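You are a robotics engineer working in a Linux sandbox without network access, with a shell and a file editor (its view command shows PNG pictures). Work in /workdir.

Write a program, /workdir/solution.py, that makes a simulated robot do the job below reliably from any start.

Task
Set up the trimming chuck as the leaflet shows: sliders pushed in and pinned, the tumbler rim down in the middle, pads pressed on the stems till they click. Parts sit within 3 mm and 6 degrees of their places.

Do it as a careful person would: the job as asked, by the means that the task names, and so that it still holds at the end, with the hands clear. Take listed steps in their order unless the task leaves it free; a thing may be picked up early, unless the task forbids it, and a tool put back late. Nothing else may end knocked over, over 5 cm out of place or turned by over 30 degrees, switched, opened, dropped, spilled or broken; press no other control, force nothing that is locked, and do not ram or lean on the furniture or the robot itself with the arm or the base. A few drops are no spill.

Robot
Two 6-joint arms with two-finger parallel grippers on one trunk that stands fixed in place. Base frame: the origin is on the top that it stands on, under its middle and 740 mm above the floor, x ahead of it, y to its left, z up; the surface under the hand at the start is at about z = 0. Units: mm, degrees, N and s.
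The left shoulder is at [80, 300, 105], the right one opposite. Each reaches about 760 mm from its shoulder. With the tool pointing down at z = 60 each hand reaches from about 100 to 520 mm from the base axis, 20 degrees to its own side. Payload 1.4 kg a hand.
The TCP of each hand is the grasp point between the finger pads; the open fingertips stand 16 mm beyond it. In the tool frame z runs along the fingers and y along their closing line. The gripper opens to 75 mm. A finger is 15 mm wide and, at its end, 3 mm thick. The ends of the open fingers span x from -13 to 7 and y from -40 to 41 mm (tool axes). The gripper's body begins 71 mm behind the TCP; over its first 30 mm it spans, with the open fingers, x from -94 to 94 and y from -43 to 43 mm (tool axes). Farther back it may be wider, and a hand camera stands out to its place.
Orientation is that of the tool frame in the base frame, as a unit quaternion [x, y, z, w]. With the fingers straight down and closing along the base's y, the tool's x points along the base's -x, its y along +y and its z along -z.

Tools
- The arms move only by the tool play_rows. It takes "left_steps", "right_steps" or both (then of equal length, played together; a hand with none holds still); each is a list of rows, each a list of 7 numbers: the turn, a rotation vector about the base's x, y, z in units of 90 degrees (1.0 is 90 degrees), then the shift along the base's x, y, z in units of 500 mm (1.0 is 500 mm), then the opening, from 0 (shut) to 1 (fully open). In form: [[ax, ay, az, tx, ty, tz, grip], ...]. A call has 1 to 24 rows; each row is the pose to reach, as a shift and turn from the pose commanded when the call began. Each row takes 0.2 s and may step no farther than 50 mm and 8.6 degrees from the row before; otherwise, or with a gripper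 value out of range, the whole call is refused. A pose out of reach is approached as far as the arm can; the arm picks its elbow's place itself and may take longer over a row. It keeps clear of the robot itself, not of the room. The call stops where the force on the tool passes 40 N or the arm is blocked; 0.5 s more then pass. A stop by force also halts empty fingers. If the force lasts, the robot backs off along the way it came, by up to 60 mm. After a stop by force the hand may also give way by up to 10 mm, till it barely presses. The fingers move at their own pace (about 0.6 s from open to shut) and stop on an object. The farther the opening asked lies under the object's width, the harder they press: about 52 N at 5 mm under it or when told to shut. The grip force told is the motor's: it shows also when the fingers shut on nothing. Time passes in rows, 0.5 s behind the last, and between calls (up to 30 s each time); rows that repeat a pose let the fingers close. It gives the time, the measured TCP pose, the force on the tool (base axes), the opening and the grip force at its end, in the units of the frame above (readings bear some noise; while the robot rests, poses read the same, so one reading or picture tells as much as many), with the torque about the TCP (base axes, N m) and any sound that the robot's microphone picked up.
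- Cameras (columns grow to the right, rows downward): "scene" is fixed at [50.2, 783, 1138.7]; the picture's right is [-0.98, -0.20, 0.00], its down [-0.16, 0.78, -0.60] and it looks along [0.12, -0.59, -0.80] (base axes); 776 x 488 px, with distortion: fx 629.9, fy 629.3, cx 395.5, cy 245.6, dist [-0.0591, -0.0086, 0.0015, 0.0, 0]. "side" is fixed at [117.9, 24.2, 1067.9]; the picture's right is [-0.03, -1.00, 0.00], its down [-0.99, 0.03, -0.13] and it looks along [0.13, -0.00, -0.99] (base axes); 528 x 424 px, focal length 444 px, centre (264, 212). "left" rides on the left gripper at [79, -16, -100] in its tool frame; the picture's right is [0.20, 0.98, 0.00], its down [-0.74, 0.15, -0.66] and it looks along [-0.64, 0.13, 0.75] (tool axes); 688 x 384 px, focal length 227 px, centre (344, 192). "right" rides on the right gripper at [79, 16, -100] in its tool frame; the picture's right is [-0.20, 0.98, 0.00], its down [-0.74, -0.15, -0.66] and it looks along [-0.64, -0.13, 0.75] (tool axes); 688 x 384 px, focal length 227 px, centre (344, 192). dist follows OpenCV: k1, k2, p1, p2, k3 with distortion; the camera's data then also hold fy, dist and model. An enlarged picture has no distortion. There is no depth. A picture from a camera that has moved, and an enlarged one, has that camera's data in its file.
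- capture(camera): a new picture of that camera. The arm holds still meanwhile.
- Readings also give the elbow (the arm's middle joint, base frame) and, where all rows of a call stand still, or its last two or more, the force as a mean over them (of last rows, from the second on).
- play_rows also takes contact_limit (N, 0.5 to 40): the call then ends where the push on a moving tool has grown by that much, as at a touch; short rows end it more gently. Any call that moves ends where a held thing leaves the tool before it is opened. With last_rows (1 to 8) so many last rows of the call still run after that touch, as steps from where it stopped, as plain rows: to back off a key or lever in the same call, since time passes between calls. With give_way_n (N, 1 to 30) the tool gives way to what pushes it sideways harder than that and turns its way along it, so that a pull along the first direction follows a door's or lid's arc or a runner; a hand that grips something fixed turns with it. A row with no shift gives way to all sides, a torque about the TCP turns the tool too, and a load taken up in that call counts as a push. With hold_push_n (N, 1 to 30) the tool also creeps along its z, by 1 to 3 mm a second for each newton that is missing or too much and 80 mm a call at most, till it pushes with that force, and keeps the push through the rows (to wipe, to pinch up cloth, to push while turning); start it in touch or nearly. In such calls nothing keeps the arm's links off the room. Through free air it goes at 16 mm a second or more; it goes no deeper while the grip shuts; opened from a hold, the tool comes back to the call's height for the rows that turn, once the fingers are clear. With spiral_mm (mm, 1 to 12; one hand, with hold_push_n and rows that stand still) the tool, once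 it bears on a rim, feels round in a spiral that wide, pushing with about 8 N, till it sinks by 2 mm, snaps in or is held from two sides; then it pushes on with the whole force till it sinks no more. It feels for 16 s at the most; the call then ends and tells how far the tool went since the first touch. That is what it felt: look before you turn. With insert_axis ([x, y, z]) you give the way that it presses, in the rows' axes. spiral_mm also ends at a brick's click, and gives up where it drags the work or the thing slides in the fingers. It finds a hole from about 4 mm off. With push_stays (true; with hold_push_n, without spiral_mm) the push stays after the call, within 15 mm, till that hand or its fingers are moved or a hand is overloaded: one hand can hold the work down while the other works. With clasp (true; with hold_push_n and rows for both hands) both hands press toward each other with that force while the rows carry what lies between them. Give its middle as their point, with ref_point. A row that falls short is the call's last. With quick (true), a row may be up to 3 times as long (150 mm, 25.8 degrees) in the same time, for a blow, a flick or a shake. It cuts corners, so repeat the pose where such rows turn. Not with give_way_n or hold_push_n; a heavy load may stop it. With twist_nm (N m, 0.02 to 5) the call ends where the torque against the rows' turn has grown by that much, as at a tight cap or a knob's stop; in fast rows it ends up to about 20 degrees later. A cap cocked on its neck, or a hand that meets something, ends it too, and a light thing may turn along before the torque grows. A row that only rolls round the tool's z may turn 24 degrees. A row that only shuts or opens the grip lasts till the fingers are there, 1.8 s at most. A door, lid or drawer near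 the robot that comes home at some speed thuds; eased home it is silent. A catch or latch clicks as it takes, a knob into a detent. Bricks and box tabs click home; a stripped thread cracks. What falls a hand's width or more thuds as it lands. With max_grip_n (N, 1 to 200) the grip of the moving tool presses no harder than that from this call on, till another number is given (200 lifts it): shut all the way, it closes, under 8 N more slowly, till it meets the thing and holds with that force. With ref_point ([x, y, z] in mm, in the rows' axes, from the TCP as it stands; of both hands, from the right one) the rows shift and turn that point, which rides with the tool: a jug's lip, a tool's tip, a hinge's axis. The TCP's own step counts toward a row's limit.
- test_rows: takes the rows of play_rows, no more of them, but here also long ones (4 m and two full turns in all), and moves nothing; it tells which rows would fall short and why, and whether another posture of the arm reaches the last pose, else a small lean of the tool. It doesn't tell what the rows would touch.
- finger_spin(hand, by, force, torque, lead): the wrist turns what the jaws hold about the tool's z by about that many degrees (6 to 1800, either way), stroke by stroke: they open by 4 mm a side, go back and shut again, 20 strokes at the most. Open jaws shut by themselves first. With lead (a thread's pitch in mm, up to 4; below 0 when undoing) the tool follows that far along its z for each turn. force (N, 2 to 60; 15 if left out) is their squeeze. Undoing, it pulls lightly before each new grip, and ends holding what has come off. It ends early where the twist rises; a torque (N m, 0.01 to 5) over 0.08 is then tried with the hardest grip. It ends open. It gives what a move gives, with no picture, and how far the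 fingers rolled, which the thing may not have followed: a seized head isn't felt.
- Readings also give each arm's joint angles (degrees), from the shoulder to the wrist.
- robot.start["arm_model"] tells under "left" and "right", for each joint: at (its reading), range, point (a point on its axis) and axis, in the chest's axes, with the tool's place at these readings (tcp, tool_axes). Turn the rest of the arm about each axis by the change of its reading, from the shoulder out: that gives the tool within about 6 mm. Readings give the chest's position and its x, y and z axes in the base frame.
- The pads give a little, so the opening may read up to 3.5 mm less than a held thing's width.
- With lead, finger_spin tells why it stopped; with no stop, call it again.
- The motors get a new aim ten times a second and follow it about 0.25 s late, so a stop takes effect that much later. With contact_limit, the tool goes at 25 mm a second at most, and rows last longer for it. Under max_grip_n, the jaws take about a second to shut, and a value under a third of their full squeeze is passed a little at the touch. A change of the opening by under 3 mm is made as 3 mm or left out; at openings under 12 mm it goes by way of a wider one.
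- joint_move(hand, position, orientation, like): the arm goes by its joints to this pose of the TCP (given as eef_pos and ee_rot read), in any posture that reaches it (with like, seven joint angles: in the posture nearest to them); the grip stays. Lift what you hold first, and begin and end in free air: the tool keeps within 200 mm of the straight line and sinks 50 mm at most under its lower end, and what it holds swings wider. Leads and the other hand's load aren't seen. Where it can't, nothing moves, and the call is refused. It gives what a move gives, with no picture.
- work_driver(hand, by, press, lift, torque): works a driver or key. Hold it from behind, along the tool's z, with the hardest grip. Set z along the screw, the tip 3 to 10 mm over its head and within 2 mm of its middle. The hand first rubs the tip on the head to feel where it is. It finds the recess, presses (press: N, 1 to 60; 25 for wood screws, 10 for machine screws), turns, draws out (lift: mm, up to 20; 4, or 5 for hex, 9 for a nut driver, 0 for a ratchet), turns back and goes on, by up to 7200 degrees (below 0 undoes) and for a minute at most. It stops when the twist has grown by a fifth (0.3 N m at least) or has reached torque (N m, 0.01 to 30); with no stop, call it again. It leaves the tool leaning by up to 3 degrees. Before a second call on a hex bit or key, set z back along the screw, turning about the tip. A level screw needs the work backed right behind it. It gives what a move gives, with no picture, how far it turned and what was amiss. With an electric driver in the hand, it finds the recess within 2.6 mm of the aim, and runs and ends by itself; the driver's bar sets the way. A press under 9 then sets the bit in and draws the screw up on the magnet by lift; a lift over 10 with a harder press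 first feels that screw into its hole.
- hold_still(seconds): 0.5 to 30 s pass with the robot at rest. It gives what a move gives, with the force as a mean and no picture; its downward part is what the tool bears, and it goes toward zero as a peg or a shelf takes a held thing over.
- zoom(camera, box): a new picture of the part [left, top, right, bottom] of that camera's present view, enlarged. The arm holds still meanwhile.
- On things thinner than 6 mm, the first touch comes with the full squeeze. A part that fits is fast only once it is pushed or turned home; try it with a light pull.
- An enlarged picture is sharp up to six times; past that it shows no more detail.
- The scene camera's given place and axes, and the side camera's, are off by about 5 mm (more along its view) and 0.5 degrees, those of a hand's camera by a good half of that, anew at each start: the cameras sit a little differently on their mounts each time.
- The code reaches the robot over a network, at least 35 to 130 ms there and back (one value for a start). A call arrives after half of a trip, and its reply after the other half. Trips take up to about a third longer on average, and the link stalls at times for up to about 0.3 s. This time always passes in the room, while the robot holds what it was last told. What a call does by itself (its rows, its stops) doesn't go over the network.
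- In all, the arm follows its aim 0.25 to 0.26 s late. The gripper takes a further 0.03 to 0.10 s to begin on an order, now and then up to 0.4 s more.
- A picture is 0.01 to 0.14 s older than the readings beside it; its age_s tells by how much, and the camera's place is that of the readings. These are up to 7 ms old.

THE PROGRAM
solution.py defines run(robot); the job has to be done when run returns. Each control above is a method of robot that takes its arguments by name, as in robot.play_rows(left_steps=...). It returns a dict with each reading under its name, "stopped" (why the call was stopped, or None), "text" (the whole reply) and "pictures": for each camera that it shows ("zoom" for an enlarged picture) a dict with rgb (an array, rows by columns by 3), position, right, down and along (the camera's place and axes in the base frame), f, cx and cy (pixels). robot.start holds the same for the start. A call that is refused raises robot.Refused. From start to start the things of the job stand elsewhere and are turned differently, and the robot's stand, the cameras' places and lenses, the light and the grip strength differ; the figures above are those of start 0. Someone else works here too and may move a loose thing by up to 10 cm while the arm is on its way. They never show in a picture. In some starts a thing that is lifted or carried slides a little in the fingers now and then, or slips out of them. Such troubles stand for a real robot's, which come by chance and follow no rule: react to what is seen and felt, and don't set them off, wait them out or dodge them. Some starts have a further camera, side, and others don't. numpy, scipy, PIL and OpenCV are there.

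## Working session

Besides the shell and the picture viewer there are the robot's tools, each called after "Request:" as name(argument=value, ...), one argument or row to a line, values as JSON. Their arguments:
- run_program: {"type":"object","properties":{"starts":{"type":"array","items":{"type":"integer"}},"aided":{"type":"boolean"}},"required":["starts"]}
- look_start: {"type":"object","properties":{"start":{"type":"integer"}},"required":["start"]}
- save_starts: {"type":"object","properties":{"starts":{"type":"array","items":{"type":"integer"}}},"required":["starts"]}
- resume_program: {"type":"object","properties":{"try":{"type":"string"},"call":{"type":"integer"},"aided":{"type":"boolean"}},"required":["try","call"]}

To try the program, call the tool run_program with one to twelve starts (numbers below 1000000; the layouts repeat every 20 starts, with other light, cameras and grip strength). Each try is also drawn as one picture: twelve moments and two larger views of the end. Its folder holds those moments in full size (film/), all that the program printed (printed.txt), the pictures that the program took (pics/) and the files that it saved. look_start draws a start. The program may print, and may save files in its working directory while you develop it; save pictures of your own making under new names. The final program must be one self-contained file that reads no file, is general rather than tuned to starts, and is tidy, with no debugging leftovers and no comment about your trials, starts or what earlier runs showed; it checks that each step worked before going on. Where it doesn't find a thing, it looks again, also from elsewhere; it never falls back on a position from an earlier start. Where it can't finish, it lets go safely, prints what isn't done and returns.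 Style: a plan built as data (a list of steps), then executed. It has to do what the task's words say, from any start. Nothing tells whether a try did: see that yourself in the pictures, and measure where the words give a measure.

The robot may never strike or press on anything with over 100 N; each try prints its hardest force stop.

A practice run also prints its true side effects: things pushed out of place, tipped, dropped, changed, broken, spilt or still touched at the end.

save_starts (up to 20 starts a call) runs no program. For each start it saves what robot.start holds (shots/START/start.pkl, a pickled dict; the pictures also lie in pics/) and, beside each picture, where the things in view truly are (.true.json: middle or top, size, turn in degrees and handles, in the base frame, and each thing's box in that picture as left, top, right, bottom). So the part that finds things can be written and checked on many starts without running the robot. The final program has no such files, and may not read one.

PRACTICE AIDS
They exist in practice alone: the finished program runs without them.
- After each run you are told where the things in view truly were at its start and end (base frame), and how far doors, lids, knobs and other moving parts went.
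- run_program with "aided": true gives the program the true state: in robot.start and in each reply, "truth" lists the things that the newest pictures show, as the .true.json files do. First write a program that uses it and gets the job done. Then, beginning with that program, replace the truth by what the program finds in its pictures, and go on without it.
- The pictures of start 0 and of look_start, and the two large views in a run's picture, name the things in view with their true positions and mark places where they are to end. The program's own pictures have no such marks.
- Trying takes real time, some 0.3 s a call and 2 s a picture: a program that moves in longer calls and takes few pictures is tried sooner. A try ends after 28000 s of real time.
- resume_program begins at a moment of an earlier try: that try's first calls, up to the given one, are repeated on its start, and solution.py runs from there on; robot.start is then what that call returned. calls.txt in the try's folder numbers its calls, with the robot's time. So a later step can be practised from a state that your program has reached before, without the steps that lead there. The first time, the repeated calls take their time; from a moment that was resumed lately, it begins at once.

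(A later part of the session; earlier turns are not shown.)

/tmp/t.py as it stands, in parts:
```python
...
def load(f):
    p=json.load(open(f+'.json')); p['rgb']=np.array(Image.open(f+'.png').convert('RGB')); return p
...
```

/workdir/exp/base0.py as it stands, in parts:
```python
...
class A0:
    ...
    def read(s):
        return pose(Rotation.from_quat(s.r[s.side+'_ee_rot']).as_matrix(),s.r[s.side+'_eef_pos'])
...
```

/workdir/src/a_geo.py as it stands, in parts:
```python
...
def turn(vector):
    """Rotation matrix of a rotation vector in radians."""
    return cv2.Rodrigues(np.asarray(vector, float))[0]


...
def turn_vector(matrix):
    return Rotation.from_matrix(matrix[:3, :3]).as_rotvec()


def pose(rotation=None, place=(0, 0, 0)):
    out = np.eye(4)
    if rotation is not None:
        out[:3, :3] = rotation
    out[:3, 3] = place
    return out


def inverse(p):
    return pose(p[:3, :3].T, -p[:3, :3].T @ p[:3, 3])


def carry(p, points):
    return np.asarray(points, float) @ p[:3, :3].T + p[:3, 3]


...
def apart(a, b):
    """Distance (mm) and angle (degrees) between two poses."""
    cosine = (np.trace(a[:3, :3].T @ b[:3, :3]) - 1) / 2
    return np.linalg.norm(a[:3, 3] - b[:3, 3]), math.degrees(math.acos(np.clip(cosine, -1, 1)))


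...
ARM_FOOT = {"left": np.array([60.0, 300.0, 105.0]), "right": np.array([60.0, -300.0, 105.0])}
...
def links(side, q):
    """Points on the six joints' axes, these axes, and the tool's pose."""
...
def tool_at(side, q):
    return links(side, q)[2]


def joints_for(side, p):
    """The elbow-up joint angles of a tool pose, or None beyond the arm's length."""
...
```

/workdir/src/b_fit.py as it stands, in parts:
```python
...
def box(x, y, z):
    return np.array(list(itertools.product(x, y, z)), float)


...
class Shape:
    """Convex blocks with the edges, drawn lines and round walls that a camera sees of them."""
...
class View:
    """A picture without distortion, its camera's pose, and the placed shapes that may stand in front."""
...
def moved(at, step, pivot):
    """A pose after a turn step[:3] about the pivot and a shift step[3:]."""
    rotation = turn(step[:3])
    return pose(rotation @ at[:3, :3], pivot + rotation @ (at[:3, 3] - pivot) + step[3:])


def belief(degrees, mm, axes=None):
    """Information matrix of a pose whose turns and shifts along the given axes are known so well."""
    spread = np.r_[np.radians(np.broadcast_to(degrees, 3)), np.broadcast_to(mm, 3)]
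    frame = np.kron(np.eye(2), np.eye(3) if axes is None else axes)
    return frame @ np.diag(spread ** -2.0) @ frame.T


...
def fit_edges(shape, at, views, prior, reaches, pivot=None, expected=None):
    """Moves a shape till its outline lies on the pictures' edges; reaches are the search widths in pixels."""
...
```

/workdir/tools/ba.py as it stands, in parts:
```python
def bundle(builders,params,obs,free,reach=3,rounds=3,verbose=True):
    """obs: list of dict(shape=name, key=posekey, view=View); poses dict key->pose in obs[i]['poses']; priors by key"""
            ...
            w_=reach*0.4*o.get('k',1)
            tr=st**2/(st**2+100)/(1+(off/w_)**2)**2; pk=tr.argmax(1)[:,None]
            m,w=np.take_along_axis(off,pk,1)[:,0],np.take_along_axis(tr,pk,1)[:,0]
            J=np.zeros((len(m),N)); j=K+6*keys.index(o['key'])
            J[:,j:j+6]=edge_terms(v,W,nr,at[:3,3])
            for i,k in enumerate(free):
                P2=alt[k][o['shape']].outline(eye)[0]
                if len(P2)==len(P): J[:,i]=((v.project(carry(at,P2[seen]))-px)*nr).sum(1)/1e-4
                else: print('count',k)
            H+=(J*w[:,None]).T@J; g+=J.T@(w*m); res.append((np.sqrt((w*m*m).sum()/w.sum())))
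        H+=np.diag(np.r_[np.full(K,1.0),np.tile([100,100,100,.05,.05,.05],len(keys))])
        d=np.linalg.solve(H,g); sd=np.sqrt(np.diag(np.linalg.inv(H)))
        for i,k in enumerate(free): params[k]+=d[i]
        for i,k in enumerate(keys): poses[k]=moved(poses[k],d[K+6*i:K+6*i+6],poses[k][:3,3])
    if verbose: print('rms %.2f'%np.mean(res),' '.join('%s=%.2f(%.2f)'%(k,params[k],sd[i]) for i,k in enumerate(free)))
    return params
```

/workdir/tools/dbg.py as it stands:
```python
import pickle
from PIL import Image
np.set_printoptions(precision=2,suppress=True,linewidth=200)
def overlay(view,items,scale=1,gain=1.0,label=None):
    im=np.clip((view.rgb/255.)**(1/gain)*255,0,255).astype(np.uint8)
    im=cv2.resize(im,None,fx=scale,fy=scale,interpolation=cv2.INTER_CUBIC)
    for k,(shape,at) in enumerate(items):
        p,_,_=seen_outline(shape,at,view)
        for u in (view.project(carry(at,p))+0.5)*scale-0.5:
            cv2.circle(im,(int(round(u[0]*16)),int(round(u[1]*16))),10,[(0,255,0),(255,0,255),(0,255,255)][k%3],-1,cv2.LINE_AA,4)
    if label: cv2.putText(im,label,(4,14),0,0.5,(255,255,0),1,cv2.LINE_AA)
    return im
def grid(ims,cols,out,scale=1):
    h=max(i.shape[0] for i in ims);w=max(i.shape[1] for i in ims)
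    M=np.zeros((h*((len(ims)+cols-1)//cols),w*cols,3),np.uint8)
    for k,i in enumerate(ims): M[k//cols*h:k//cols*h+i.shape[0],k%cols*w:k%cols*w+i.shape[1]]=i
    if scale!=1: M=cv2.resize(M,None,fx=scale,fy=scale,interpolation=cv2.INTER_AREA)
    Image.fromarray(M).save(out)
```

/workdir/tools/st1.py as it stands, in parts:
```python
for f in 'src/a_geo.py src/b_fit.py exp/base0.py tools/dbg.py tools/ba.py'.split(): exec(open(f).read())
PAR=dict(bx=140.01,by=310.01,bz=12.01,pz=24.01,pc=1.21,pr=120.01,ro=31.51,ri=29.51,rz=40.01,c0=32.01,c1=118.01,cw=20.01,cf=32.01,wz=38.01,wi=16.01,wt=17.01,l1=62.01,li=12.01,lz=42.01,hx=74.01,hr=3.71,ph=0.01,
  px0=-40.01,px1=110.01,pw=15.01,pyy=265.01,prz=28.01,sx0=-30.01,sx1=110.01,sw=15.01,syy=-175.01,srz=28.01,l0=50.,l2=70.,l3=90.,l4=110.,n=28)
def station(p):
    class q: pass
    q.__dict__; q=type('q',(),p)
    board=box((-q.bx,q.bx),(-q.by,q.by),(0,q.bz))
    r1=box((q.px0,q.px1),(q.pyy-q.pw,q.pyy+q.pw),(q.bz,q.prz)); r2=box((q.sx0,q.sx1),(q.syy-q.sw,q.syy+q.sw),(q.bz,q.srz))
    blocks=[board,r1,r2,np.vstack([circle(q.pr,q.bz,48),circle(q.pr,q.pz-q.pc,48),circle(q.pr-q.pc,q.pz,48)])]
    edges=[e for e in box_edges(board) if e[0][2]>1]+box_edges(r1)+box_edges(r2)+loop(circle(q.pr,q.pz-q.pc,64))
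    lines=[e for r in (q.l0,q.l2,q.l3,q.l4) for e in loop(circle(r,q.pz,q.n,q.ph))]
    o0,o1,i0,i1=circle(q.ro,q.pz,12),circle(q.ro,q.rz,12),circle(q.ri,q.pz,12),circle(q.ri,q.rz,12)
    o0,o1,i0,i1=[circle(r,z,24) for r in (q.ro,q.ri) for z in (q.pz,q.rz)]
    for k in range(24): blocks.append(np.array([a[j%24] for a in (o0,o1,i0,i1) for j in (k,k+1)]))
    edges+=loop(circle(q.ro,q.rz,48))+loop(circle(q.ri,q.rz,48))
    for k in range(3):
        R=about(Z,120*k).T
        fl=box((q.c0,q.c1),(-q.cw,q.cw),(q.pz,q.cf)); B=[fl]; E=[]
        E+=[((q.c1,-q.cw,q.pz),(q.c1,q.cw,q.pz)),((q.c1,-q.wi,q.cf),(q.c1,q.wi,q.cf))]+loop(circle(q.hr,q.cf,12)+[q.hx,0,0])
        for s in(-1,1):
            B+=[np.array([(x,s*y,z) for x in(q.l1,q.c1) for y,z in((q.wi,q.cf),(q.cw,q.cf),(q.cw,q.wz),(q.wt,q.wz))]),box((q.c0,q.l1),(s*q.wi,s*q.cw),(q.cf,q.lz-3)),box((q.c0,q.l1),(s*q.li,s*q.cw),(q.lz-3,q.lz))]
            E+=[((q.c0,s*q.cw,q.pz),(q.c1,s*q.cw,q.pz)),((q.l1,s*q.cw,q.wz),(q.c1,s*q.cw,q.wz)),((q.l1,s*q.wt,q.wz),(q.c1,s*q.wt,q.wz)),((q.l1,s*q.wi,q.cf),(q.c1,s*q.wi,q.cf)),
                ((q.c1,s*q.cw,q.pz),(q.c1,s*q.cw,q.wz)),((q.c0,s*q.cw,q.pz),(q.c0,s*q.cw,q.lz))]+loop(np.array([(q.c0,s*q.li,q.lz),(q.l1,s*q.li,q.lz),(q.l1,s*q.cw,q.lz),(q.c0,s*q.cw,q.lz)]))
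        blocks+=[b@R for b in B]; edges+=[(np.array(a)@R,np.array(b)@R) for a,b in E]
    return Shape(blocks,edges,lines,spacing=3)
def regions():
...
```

View /workdir/v/a.png

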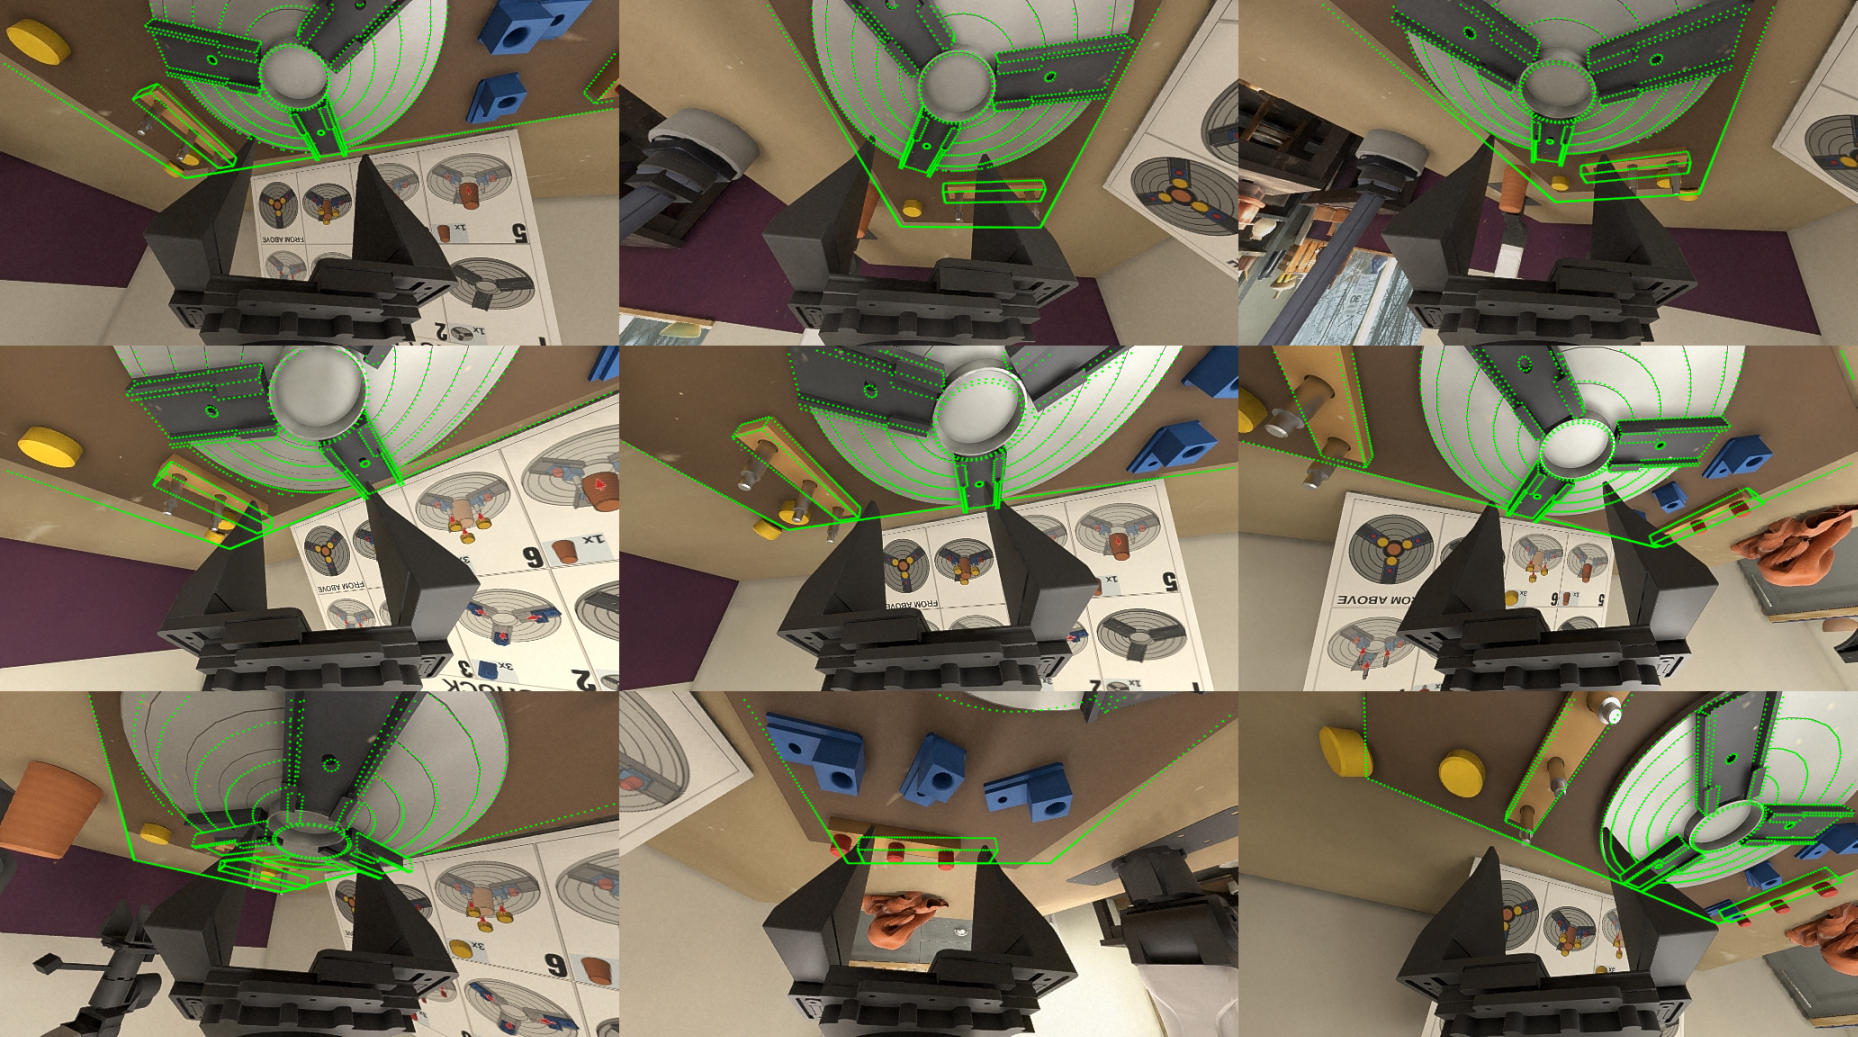

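```bash
cd /workdir; cat > tools/st2.py <<'E'
src=open('tools/st1.py').read().split("if __name__")[0]; exec(src)
log=pickle.load(open('runs/004_start0/log.pkl','rb')); reg=pickle.load(open('v/reg0.pkl','rb'))
def crude(op):
    B=[box((-94,8),(-60,60),(-110,-62))]
    for s in(-1,1): B.append(np.vstack([box((-8,4),(s*op/2,s*(op/2+3)),(16,15)),box((-65,-15),(s*op/2,s*(op/2+32)),(-62,-40))]))
    return Shape(B)
G=crude(75)
def rd(r,s): return pose(Rotation.from_quat(r[s+'_ee_rot']).as_matrix(),r[s+'_eef_pos'])
poses={};obs=[];S=station(PAR)
for i,l in enumerate(log):
    v=View(l['pic2']); v.screens=[(G,rd(l['r2'],l['side']),2)]
    F=fit_edges(S,reg[i],[v],belief(3,6),[3,2],pivot=v.camera[:3,3])
    if F.support>0.6: poses[i]=F.at; obs.append(dict(shape='s',key=i,view=v,poses=poses))
print(len(obs))
free=[k for k in PAR if k not in('n','pz','pr','ph','bz')]
for r in (4,3,2): bundle({'s':station},PAR,obs,free,reach=r,rounds=2)
pickle.dump((PAR,poses),open('v/st2.pkl','wb'))
E
time python3 tools/st2.py
```

```text
11
count c0
count l1
count li
count lz
count c0
count l1
count li
count lz
count c0
count l1
count li
count lz
count c0
count l1
count li
count lz
count c0
count l1
count li
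count lz
count c0
count l1
count li
count lz
count c0
count l1
count li
count lz
count c0
count l1
count li
count lz
count c0
count l1
count li
count lz
count c0
count l1
count li
count lz
count c0
count l1
count li
count lz
count c0
count cw
count l1
count li
count lz
count c0
count cw
count l1
count li
count lz
count c0
count cw
count l1
count li
count lz
count c0
count cw
count l1
count li
count lz
count c0
count cw
count l1
count li
count lz
count c0
count cw
count l1
count li
count lz
count c0
count cw
count l1
count li
count lz
count c0
count cw
count l1
count li
count lz
count c0
count cw
count l1
count li
count lz
count c0
count cw
count l1
count li
count lz
count c0
count cw
count l1
count li
count lz
rms 0.60 bx=139.28(0.10) by=308.69(0.28) pc=0.61(0.12) ro=31.55(0.05) ri=29.85(0.05) rz=38.77(0.12) c0=32.01(1.00) c1=117.18(0.14) cw=20.36(1.00) cf=32.02(0.13) wz=38.47(0.09) wi=15.90(0.06) wt=17.35(0.04) l1=62.01(1.00) li=12.01(1.00) lz=42.01(1.00) hx=74.23(0.09) hr=3.34(0.06) px0=-40.05(0.24) px1=108.97(0.73) pw=13.89(0.16) pyy=264.77(0.30) prz=27.90(0.17) sx0=-29.74(0.24) sx1=108.63(0.38) sw=14.94(0.10) syy=-174.99(0.20) srz=29.33(0.21) l0=50.09(0.06) l2=70.22(0.05) l3=90.40(0.06) l4=110.56(0.07)
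count c0
count cw
count l1
count li
count lz
count c0
count cw
count l1
count li
count lz
count c0
count cw
count l1
count li
count lz
count c0
count cw
count l1
count li
count lz
count c0
count cw
count l1
count li
count lz
count c0
count cw
count l1
count li
count lz
count c0
count cw
count l1
count li
count lz
count c0
count cw
count l1
count li
count lz
count c0
count cw
count l1
count li
count lz
count c0
count cw
count l1
count li
count lz
count c0
count cw
count l1
count li
count lz
count c0
count cw
count l1
count li
count lz
count c0
count cw
count l1
count li
count lz
count c0
count cw
count l1
count li
count lz
count c0
count cw
count l1
count li
count lz
count c0
count cw
count l1
count li
count lz
count c0
count cw
count l1
count li
count lz
count c0
count cw
count l1
count li
count lz
count c0
count cw
count l1
count li
count lz
count c0
count cw
count l1
count li
count lz
count c0
count cw
count l1
count li
count lz
count c0
count cw
count l1
count li
count lz
rms 0.48 bx=138.42(0.10) by=306.89(0.30) pc=0.51(0.13) ro=31.66(0.05) ri=29.94(0.05) rz=38.08(0.12) c0=32.01(1.00) c1=116.82(0.14) cw=20.36(1.00) cf=32.31(0.13) wz=38.49(0.10) wi=15.75(0.05) wt=17.53(0.05) l1=62.01(1.00) li=12.01(1.00) lz=42.01(1.00) hx=74.14(0.10) hr=3.29(0.06) px0=-39.82(0.24) px1=107.89(0.77) pw=13.48(0.15) pyy=263.42(0.31) prz=27.79(0.17) sx0=-29.47(0.26) sx1=107.67(0.41) sw=14.82(0.11) syy=-174.83(0.21) srz=29.79(0.23) l0=50.09(0.06) l2=70.23(0.05) l3=90.42(0.06) l4=110.60(0.08)
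count c0
count cw
count l1
count li
count lz
count c0
count cw
count l1
count li
count lz
count c0
count cw
count l1
count li
count lz
count c0
count cw
count l1
count li
count lz
count c0
count cw
count l1
count li
count lz
count c0
count cw
count l1
count li
count lz
count c0
count cw
count l1
count li
count lz
count c0
count cw
count l1
count li
count lz
count c0
count cw
count l1
count li
count lz
count c0
count cw
count l1
count li
count lz
count c0
count cw
count l1
count li
count lz
count c0
count cw
count l1
count li
count lz
count c0
count cw
count l1
count li
count lz
count c0
count cw
count l1
count li
count lz
count c0
count cw
count l1
count li
count lz
count c0
count cw
count l1
count li
count lz
count c0
count cw
count l1
count li
count lz
count c0
count cw
count l1
count li
count lz
count c0
count cw
count l1
count li
count lz
count c0
count cw
count l1
count li
count lz
count c0
count cw
count l1
count li
count lz
count c0
count cw
count l1
count li
count lz
rms 0.35 bx=137.83(0.10) by=306.29(0.28) pc=0.54(0.14) ro=31.84(0.05) ri=30.00(0.05) rz=37.57(0.13) c0=32.01(1.00) c1=116.56(0.15) cw=20.36(1.00) cf=32.62(0.14) wz=38.25(0.11) wi=15.56(0.06) wt=17.79(0.05) l1=62.01(1.00) li=12.01(1.00) lz=42.01(1.00) hx=73.99(0.11) hr=3.24(0.07) px0=-39.70(0.28) px1=107.38(0.85) pw=13.39(0.16) pyy=262.88(0.31) prz=27.70(0.18) sx0=-29.15(0.34) sx1=107.09(0.44) sw=14.71(0.13) syy=-174.65(0.24) srz=29.90(0.27) l0=50.09(0.06) l2=70.23(0.06) l3=90.40(0.07) l4=110.57(0.08)
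real	0m4.963s
user	0m6.584s
sys	0m0.080s
```

```bash
cd /workdir; sed -i 's/spacing=3)/spacing=2.9371)/; s/pz=24.01/pz=26.01/; s/cf=32.01/cf=34.01/; s/wz=38.01/wz=40.01/; s/lz=42.01/lz=44.01/; s/wi=16.01/wi=15.6/; s/hr=3.71/hr=3.3/;s/ro=31.51,ri=29.51/ro=32.01,ri=30.01/' tools/st1.py; sed -i "s/else: print('count',k)//" tools/ba.py; cat > tools/st2.py <<'E'
src=open('tools/st1.py').read().split("if __name__")[0]; exec(src)
log=pickle.load(open('runs/004_start0/log.pkl','rb')); reg=pickle.load(open('v/reg0.pkl','rb'))
def crude(op):
    B=[box((-94,8),(-60,60),(-110,-62))]
    for s in(-1,1): B.append(np.vstack([box((-8,4),(s*op/2,s*(op/2+3)),(16,15)),box((-65,-15),(s*op/2,s*(op/2+32)),(-62,-40))]))
    return Shape(B)
G=crude(75)
def rd(r,s): return pose(Rotation.from_quat(r[s+'_ee_rot']).as_matrix(),r[s+'_eef_pos'])
if __name__=='__main__':
  free=[k for k in PAR if k not in('n','bx','by','ph','bz')]
  for rep in range(3):
    poses={};obs=[];S=station(PAR)
    for i,l in enumerate(log):
        v=View(l['pic2']); v.screens=[(G,rd(l['r2'],l['side']),2)]
        F=fit_edges(S,reg[i],[v],belief(3,6),[8,6,4,3,2],pivot=v.camera[:3,3]); reg[i]=F.at
        if F.support>0.55: poses[i]=F.at; obs.append(dict(shape='s',key=i,view=v,poses=poses))
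    print(len(obs))
    for r in (4,3,2): bundle({'s':station},PAR,obs,free,reach=r,rounds=2,verbose=r==2)
  pickle.dump((PAR,poses),open('v/st2.pkl','wb'))
E
time python3 tools/st2.py
```

```text
38
rms 0.19 pz=28.81(0.07) pc=0.30(0.06) pr=119.76(0.06) ro=32.18(0.03) ri=30.31(0.03) rz=40.62(0.08) c0=32.18(0.03) c1=116.96(0.07) cw=21.05(0.01) cf=36.78(0.08) wz=41.04(0.07) wi=15.30(0.02) wt=18.12(0.02) l1=61.82(0.11) li=11.88(0.03) lz=44.07(0.07) hx=74.08(0.06) hr=3.19(0.03) px0=-40.08(0.15) px1=110.54(0.48) pw=13.88(0.11) pyy=267.08(0.15) prz=27.99(0.07) sx0=-29.10(0.15) sx1=107.12(0.11) sw=16.18(0.03) syy=-176.53(0.07) srz=25.33(0.07) l0=50.25(0.03) l2=70.34(0.03) l3=90.43(0.04) l4=110.53(0.05)
41
rms 0.18 pz=28.80(0.07) pc=0.32(0.06) pr=119.79(0.05) ro=32.18(0.02) ri=30.35(0.03) rz=40.58(0.07) c0=32.18(0.03) c1=116.97(0.07) cw=21.06(0.01) cf=36.77(0.07) wz=41.01(0.07) wi=15.29(0.02) wt=18.15(0.02) l1=60.38(0.04) li=11.88(0.03) lz=44.10(0.07) hx=74.08(0.05) hr=3.19(0.03) px0=-40.05(0.15) px1=108.40(0.40) pw=13.27(0.08) pyy=266.47(0.13) prz=28.01(0.07) sx0=-28.82(0.15) sx1=107.09(0.10) sw=16.18(0.03) syy=-176.55(0.06) srz=25.34(0.06) l0=50.26(0.03) l2=70.35(0.03) l3=90.45(0.04) l4=110.55(0.05)
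42
rms 0.18 pz=28.82(0.06) pc=0.32(0.06) pr=119.77(0.05) ro=32.17(0.02) ri=30.34(0.03) rz=40.60(0.07) c0=32.17(0.03) c1=116.95(0.07) cw=21.06(0.01) cf=36.79(0.07) wz=41.03(0.07) wi=15.29(0.02) wt=18.15(0.02) l1=60.36(0.04) li=11.87(0.02) lz=44.12(0.07) hx=74.06(0.05) hr=3.19(0.03) px0=-40.04(0.15) px1=104.03(0.17) pw=13.25(0.08) pyy=266.44(0.12) prz=28.05(0.07) sx0=-28.15(0.14) sx1=107.10(0.10) sw=16.18(0.03) syy=-176.55(0.06) srz=25.33(0.06) l0=50.25(0.03) l2=70.34(0.03) l3=90.44(0.04) l4=110.53(0.05)
real	0m30.194s
user	0m46.410s
sys	0m0.368s
```

```bash
cd /workdir; cat > tools/cal.py <<'E'
exec(open('tools/st2.py').read().split("\nif __name__")[0])
PAR,poses=pickle.load(open('v/st2.pkl','rb'))
W=pose(None,[355,50,0])
for side in('left','right'):
    D=[]
    for i,l in enumerate(log):
        if l['side']==side and i in poses:
            v=View(l['pic2']); S=station(PAR); v.screens=[(G,rd(l['r2'],side),2)]
            D.append((v.told,W@inverse(poses[i])@v.told,rd(l['r2'],side),l['cmd']))
            v=View(l['pic1']); v.screens=[(G,rd(l['r1'],side),2)]
            F=fit_edges(S,poses[i],[v],belief(3,6),[4,3,2],pivot=v.camera[:3,3])
            D.append((v.told,W@inverse(F.at)@v.told,rd(l['r1'],side),l['cmd']))
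    M=np.mean([inverse(d[2])@d[0] for d in D],0); u,_,vt=np.linalg.svd(M[:3,:3]); M[:3,:3]=u@vt
    print(side,M[:3,3],M[:3,:3].round(4).tolist())
    for src in(0,1):
      Q=[joints_for(side,d[0]@inverse(M) if src==0 else d[2]) for d in D]
      def feats(q,d):
        P,A,T=links(side,q); com=carry(T,[-40,0,-90]); 
        tau=np.array([A[j]@np.cross(com-P[j],-Z) for j in range(6)])*1.0
        tau[:3]+=np.array([A[j]@np.cross((P[2]+P[3])/2-P[j],-Z) for j in range(3)])*1.2
        tau[1]+=A[1]@np.cross((P[2]-P[1])/2,-Z)*1.5
        return tau/np.array([1,500,500,100,100,100]), np.sign(joints_for(side,d[3])-q)*np.minimum(1,abs(joints_for(side,d[3])-q)/np.radians(.3))
      Fs=[feats(q,d) for q,d in zip(Q,D)]
      for name,use in(('off',(1,0,0,0,0)),('off+grav',(1,1,0,0,0)),('off+grav+lash',(1,1,1,0,0)),('+dir',(1,1,1,1,0)),('off+grav+scale',(1,1,0,0,1)),('all',(1,1,1,1,1))):
        def res(x):
            o=[]
            for q,d,(tau,dr) in zip(Q,D,Fs):
                dq=np.radians(x[:6]+use[1]*x[6:12]*tau+use[2]*x[12:18]*np.tanh(tau*20)+use[3]*x[18:24]*dr+use[4]*x[24:30]*q)
                T=tool_at(side,q+dq)@pose(turn(np.radians(x[30:33])),x[33:36])@M
                o.append(np.r_[np.degrees(turn_vector(T@inverse(d[1])))*2.5,T[:3,3]-d[1][:3,3]])
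            return np.r_[np.ravel(o),x[:30]*.1,x[30:33]*1,x[33:]*.1]
        r=least_squares(res,np.zeros(36)); e=r.fun[:-36].reshape(-1,6)
        print(src,name,'rot',e[:,:3].std(0)/2.5,'pos',e[:,3:].std(0))
        if src==0 and name in('off+grav','all'): print(r.x.reshape(6,6))
E
time python3 tools/cal.py
```

```text
left [  78.87  -16.4  -100.89] [[0.2016, -0.7386, -0.6433], [0.9795, 0.1516, 0.1329], [-0.0006, -0.6569, 0.754]]
0 off rot [0.17 0.14 0.16] pos [0.56 0.79 0.54]
0 off+grav rot [0.14 0.14 0.15] pos [0.59 0.8  0.41]
[[ 1.84  1.8  -2.9   2.85 -2.49 -0.77]
 [ 0.   -0.18  1.33  0.29  0.84 -0.55]
 [ 0.   -0.   -0.   -0.   -0.   -0.  ]
 [-0.    0.    0.   -0.   -0.    0.  ]
 [-0.    0.   -0.   -0.   -0.    0.  ]
 [ 0.18  0.04  0.02  3.26 -2.16 -1.41]]
0 off+grav+lash rot [0.12 0.14 0.15] pos [0.58 0.8  0.4 ]
0 +dir rot [0.11 0.14 0.09] pos [0.43 0.75 0.35]
0 off+grav+scale rot [0.12 0.16 0.13] pos [0.6  0.6  0.39]
0 all rot [0.1  0.15 0.09] pos [0.51 0.58 0.33]
[[ 1.32  0.18 -0.52  2.67 -2.52 -0.78]
 [ 0.    0.97 -0.22  0.39  1.01 -0.04]
 [-0.    0.18 -0.52  0.16 -0.02 -0.91]
 [-0.11 -0.04  0.01 -0.03 -0.11 -0.08]
 [-0.73 -0.69  0.81  0.73  0.07  0.01]
 [ 0.14  0.01  0.02  2.72 -2.08 -2.56]]
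1 off rot [0.17 0.15 0.15] pos [0.59 0.71 0.51]
1 off+grav rot [0.15 0.14 0.15] pos [0.6  0.71 0.42]
1 off+grav+lash rot [0.13 0.14 0.15] pos [0.59 0.73 0.42]
1 +dir rot [0.13 0.14 0.12] pos [0.47 0.69 0.37]
1 off+grav+scale rot [0.14 0.15 0.13] pos [0.59 0.56 0.43]
1 all rot [0.12 0.14 0.12] pos [0.51 0.56 0.36]
right [ 79.59  17.13 -98.81] [[-0.204, -0.7375, -0.6438], [0.979, -0.1535, -0.1344], [0.0003, -0.6577, 0.7533]]
0 off rot [0.09 0.09 0.14] pos [0.83 0.82 0.67]
0 off+grav rot [0.12 0.09 0.13] pos [0.79 0.86 0.47]
[[-1.7   3.2  -1.9   3.09  0.21  0.85]
 [-0.   -0.58  0.64 -0.06  0.15  0.38]
 [ 0.   -0.   -0.   -0.   -0.   -0.  ]
 [-0.    0.   -0.    0.    0.    0.  ]
 [-0.    0.   -0.    0.    0.   -0.  ]
 [-0.44  0.35 -0.03 -0.09  2.76 -7.24]]
0 off+grav+lash rot [0.12 0.08 0.13] pos [0.79 0.86 0.46]
0 +dir rot [0.12 0.08 0.1 ] pos [0.67 0.75 0.42]
0 off+grav+scale rot [0.1  0.08 0.12] pos [0.76 0.69 0.5 ]
0 all rot [0.11 0.08 0.1 ] pos [0.65 0.65 0.46]
[[-0.6   1.01 -0.47  3.58  0.18  0.87]
 [ 0.    0.1  -0.09  0.55 -1.83  0.09]
 [-0.    1.01 -0.47 -0.52  0.09  1.84]
 [-0.12 -0.04 -0.01  0.01  0.   -0.08]
 [-1.28  0.03  0.66  1.02 -0.5  -0.04]
 [-0.46  0.48 -0.03  0.52  2.92 -7.38]]
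1 off rot [0.08 0.1  0.12] pos [0.77 0.73 0.53]
1 off+grav rot [0.1  0.08 0.12] pos [0.75 0.77 0.37]
1 off+grav+lash rot [0.1  0.08 0.12] pos [0.75 0.77 0.37]
1 +dir rot [0.1  0.08 0.09] pos [0.66 0.67 0.31]
1 off+grav+scale rot [0.09 0.09 0.12] pos [0.72 0.64 0.4 ]
1 all rot [0.09 0.08 0.1 ] pos [0.63 0.6  0.35]
real	0m36.888s
user	0m53.077s
sys	0m0.168s
```

```bash
cd /workdir; cat > src/d_cal.py <<'E'


# ---------------------------------------------------------------- arm calibration

def camera_mount(side):
    s = 1 if side == "left" else -1
    axes = np.array([[0.2029 * s, 0.9792, 0], [-0.7384, 0.153 * s, -0.6568], [-0.6431, 0.1332 * s, 0.7541]]).T
    u, _, vt = np.linalg.svd(axes)
    return pose(u @ vt, [78.6, -16.2 * s, -99.8])


def shift_terms(lever):
    """How a turn about one point and a shift of it move a point that lies a lever away."""
    out = np.eye(6)
    out[3:, :3] = np.cross(lever, np.eye(3))
    return out


class Calibration:
    """Where a tool truly is at given joint readings, learnt from its camera's views of the fixture.

    Unknowns: six joint offsets, the sag of three joints, the foot's shift and tilt, the camera's seat."""

    SPREAD = np.r_[np.radians([2.5] * 6), np.radians([0.6] * 3), [4, 4, 1.5], np.radians([0.15] * 2),
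                   np.radians([0.4] * 3), [3.0] * 3]
    SCATTER = np.r_[np.radians([0.15] * 3), [0.5] * 3]

    def __init__(self, side):
        self.side = side
        self.x = np.zeros(len(self.SPREAD))
        self.seat = np.zeros(6)
        self.seat_information = np.diag(self.SPREAD[14:] ** -2.0)
        self.covariance = np.diag(self.SPREAD ** 2)
        self.sightings = []

    def mount(self):
        nominal = camera_mount(self.side)
        return moved(nominal, self.x[14:], nominal[:3, 3])

    def chain(self, q):
        points, axes, tool = links(self.side, q)
        weight = carry(tool, [-40, 0, -90])
        load = np.array([axes[j] @ np.cross(weight - points[j], -Z) for j in (1, 2, 3)]) / (400, 300, 120)
        bent = q + self.x[:6]
        bent[1:4] += self.x[6:9] * load
        points, axes, tool = links(self.side, bent)
        return points, axes, load, moved(tool, np.r_[self.x[12:14], 0, self.x[9:12]], ARM_FOOT[self.side])

    def tool(self, q):
        return self.chain(q)[3]

    def joints(self, tool, near=None):
        """The readings at which the tool truly has this pose, or None."""
        aim = tool
        for _ in range(5):
            q = joints_for(self.side, aim)
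            if q is None:
                return None
            aim = tool @ inverse(self.tool(q)) @ aim
        return joints_for(self.side, aim)

    def camera(self, q):
        """The camera's pose, and how each unknown turns and shifts it."""
        points, axes, load, tool = self.chain(q)
        camera = tool @ self.mount()
        eye = camera[:3, 3]
        joint = np.r_[axes.T, np.cross(axes, eye - points).T]
        foot = shift_terms(eye - ARM_FOOT[self.side])
        return camera, np.c_[joint, joint[:, 1:4] * load, foot[:, 3:], foot[:, :2], np.kron(np.eye(2), tool[:3, :3])]

    def doubt(self, q):
        terms = self.camera(q)[1]
        return terms @ self.covariance @ terms.T + np.diag(self.SCATTER ** 2)

    def learn(self, q, camera, information):
        scatter = np.linalg.inv(information + 1e-6 * np.eye(6)) + np.diag(self.SCATTER ** 2)
        self.sightings = self.sightings[-59:] + [(q, camera, np.linalg.inv(scatter))]
        for _ in range(3 if len(self.sightings) < 6 else 1):
            self.solve()

    def solve(self):
        information = np.diag(self.SPREAD ** -2.0)
        information[14:, 14:] = self.seat_information
        pull = information @ (np.r_[np.zeros(14), self.seat] - self.x)
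        for q, camera, weight in self.sightings:
            guess, terms = self.camera(q)
            miss = np.r_[turn_vector(camera @ inverse(guess)), camera[:3, 3] - guess[:3, 3]]
            if len(self.sightings) > 4:
                weight = weight / (1 + miss @ weight @ miss / 30)
            information += terms.T @ weight @ terms
            pull += terms.T @ weight @ miss
        self.covariance = np.linalg.inv(information)
        self.x = self.x + self.covariance @ pull
E
cat > tools/st3.py <<'E'
exec(open('tools/st2.py').read().split("\nif __name__")[0]); exec(open('src/d_cal.py').read())
PAR,poses=pickle.load(open('v/st2.pkl','rb')); PAR.update(px0=-40,px1=110,pw=14,pyy=265,sx0=-28,sx1=108)
W=pose(None,[355,50,0]); S=station(PAR)
cal={s:Calibration(s) for s in('left','right')}
for i,l in enumerate(log):
    if i in poses:
        s=l['side']; v=View(l['pic2']); q=joints_for(s,rd(l['r2'],s)); cam=W@inverse(poses[i])@v.told
        g=cal[s].camera(q)[0]; print('%.1f/%.2f'%apart(g,cam),end=' ')
        cal[s].learn(q,cam,belief(.05,.2))
print(cal['left'].x,cal['right'].x)
log2=pickle.load(open('runs/005_start0/log.pkl','rb')); out=[]
for l in log2:
    s=l['side']; q=joints_for(s,rd(l['r'],s)); v=View(l['full']); v.camera=cal[s].camera(q)[0]; v.screens=[(G,cal[s].tool(q),2)]
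    F=fit_edges(S,W,[v],np.linalg.inv(cal[s].doubt(q)*4),[4,3,2],pivot=v.camera[:3,3])
    cam=W@inverse(F.at)@v.camera; print('%.2f %.1f/%.2f'%(F.support,*apart(cam,v.camera)),end=' | ')
    v.camera=cam; zs=[]
    for n,z in l['zooms']:
        z=View(z); z.camera=cam; z.screens=v.screens; zs.append((n,z))
    out.append((v,zs))
poses2={};obs=[]
for i,(v,zs) in enumerate(out):
    poses2[i]=W.copy(); obs+=[dict(shape='s',key=i,view=v,poses=poses2,k=.6)]+[dict(shape='s',key=i,view=z,poses=poses2,k=1.5) for n,z in zs]
for i,l in enumerate(log):
    if i in poses:
        v=View(l['pic2']); v.screens=[(G,rd(l['r2'],l['side']),2)]; poses2[100+i]=poses[i]; obs.append(dict(shape='s',key=100+i,view=v,poses=poses2,k=.6))
free=[k for k in PAR if k not in('n','bx','by','bz')]
for r in (6,4,3): bundle({'s':station},PAR,obs,free,reach=r,rounds=2,verbose=r==3)
for i,(v,zs) in enumerate(out):
    cam=W@inverse(poses2[i])@v.camera
    for x in [v]+[z for n,z in zs]: x.camera=cam; x.layers={}
pickle.dump((PAR,out),open('v/st3.pkl','wb')); S=station(PAR)
grid([overlay(z,[(S,W)],gain=1.6) for z in (out[0][1][1][1],out[2][1][0][1],out[2][1][1][1],out[3][1][1][1],out[4][1][1][1],out[13][1][1][1])],2,'v/a.png')
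E
time python3 tools/st3.py
```

```text
9.8/3.61 4.7/0.47 2.2/0.86 1.1/0.35 0.5/0.15 0.5/0.19 0.8/0.14 0.7/0.31 0.9/0.20 1.2/0.20 0.8/0.07 1.1/0.13 0.6/0.07 0.2/0.22 0.3/0.15 0.6/0.16 0.4/0.20 0.5/0.02 0.7/0.14 0.6/0.14 0.8/0.22 11.2/4.17 2.1/0.41 1.4/0.16 3.0/0.36 0.4/0.11 2.1/0.49 0.5/0.09 0.3/0.10 0.7/0.11 0.8/0.14 1.3/0.26 0.1/0.11 0.6/0.09 0.0/0.08 0.8/0.08 0.5/0.18 0.7/0.08 0.7/0.12 0.6/0.21 0.7/0.14 1.0/0.04 [ 0.01  0.   -0.    0.04 -0.05  0.    0.    0.    0.01  7.33  3.87 -0.    0.   -0.   -0.    0.    0.    2.76 -1.38 -3.17] [-0.01  0.01 -0.01  0.06  0.01 -0.    0.    0.    0.    9.38 -0.22  0.01 -0.   -0.   -0.    0.01 -0.    2.52  1.51 -0.39]
0.86 0.7/0.04 | 0.82 0.7/0.29 | 0.83 0.7/0.35 | 0.85 1.2/0.13 | 0.89 0.7/0.41 | 0.86 1.4/0.22 | 0.71 1.6/0.50 | 0.76 1.4/0.10 | 0.74 1.4/0.52 | 0.81 0.8/0.18 | 0.75 1.3/0.31 | 0.72 0.9/0.46 | 0.56 2.7/0.23 | 0.69 1.1/0.30 | 0.77 1.7/0.32 | 0.80 2.4/0.36 | 0.72 2.7/0.35 | 0.68 2.1/0.42 | rms 0.33 pz=28.56(0.02) pc=0.16(0.01) pr=119.78(0.02) ro=32.10(0.01) ri=30.58(0.01) rz=40.37(0.02) c0=32.18(0.02) c1=117.48(0.03) cw=21.10(0.01) cf=36.29(0.02) wz=40.91(0.02) wi=15.45(0.01) wt=18.09(0.01) l1=60.43(0.02) li=11.90(0.01) lz=43.98(0.02) hx=74.47(0.03) hr=3.46(0.02) ph=0.22(0.06) px0=-39.87(0.10) px1=110.14(0.16) pw=13.40(0.02) pyy=265.26(0.04) prz=28.74(0.04) sx0=-26.06(0.04) sx1=106.66(0.04) sw=15.96(0.01) syy=-175.91(0.03) srz=25.98(0.02) l0=50.34(0.01) l2=70.45(0.01) l3=90.57(0.02) l4=110.71(0.02)
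real	0m15.478s
user	0m25.851s
sys	0m0.811s
```

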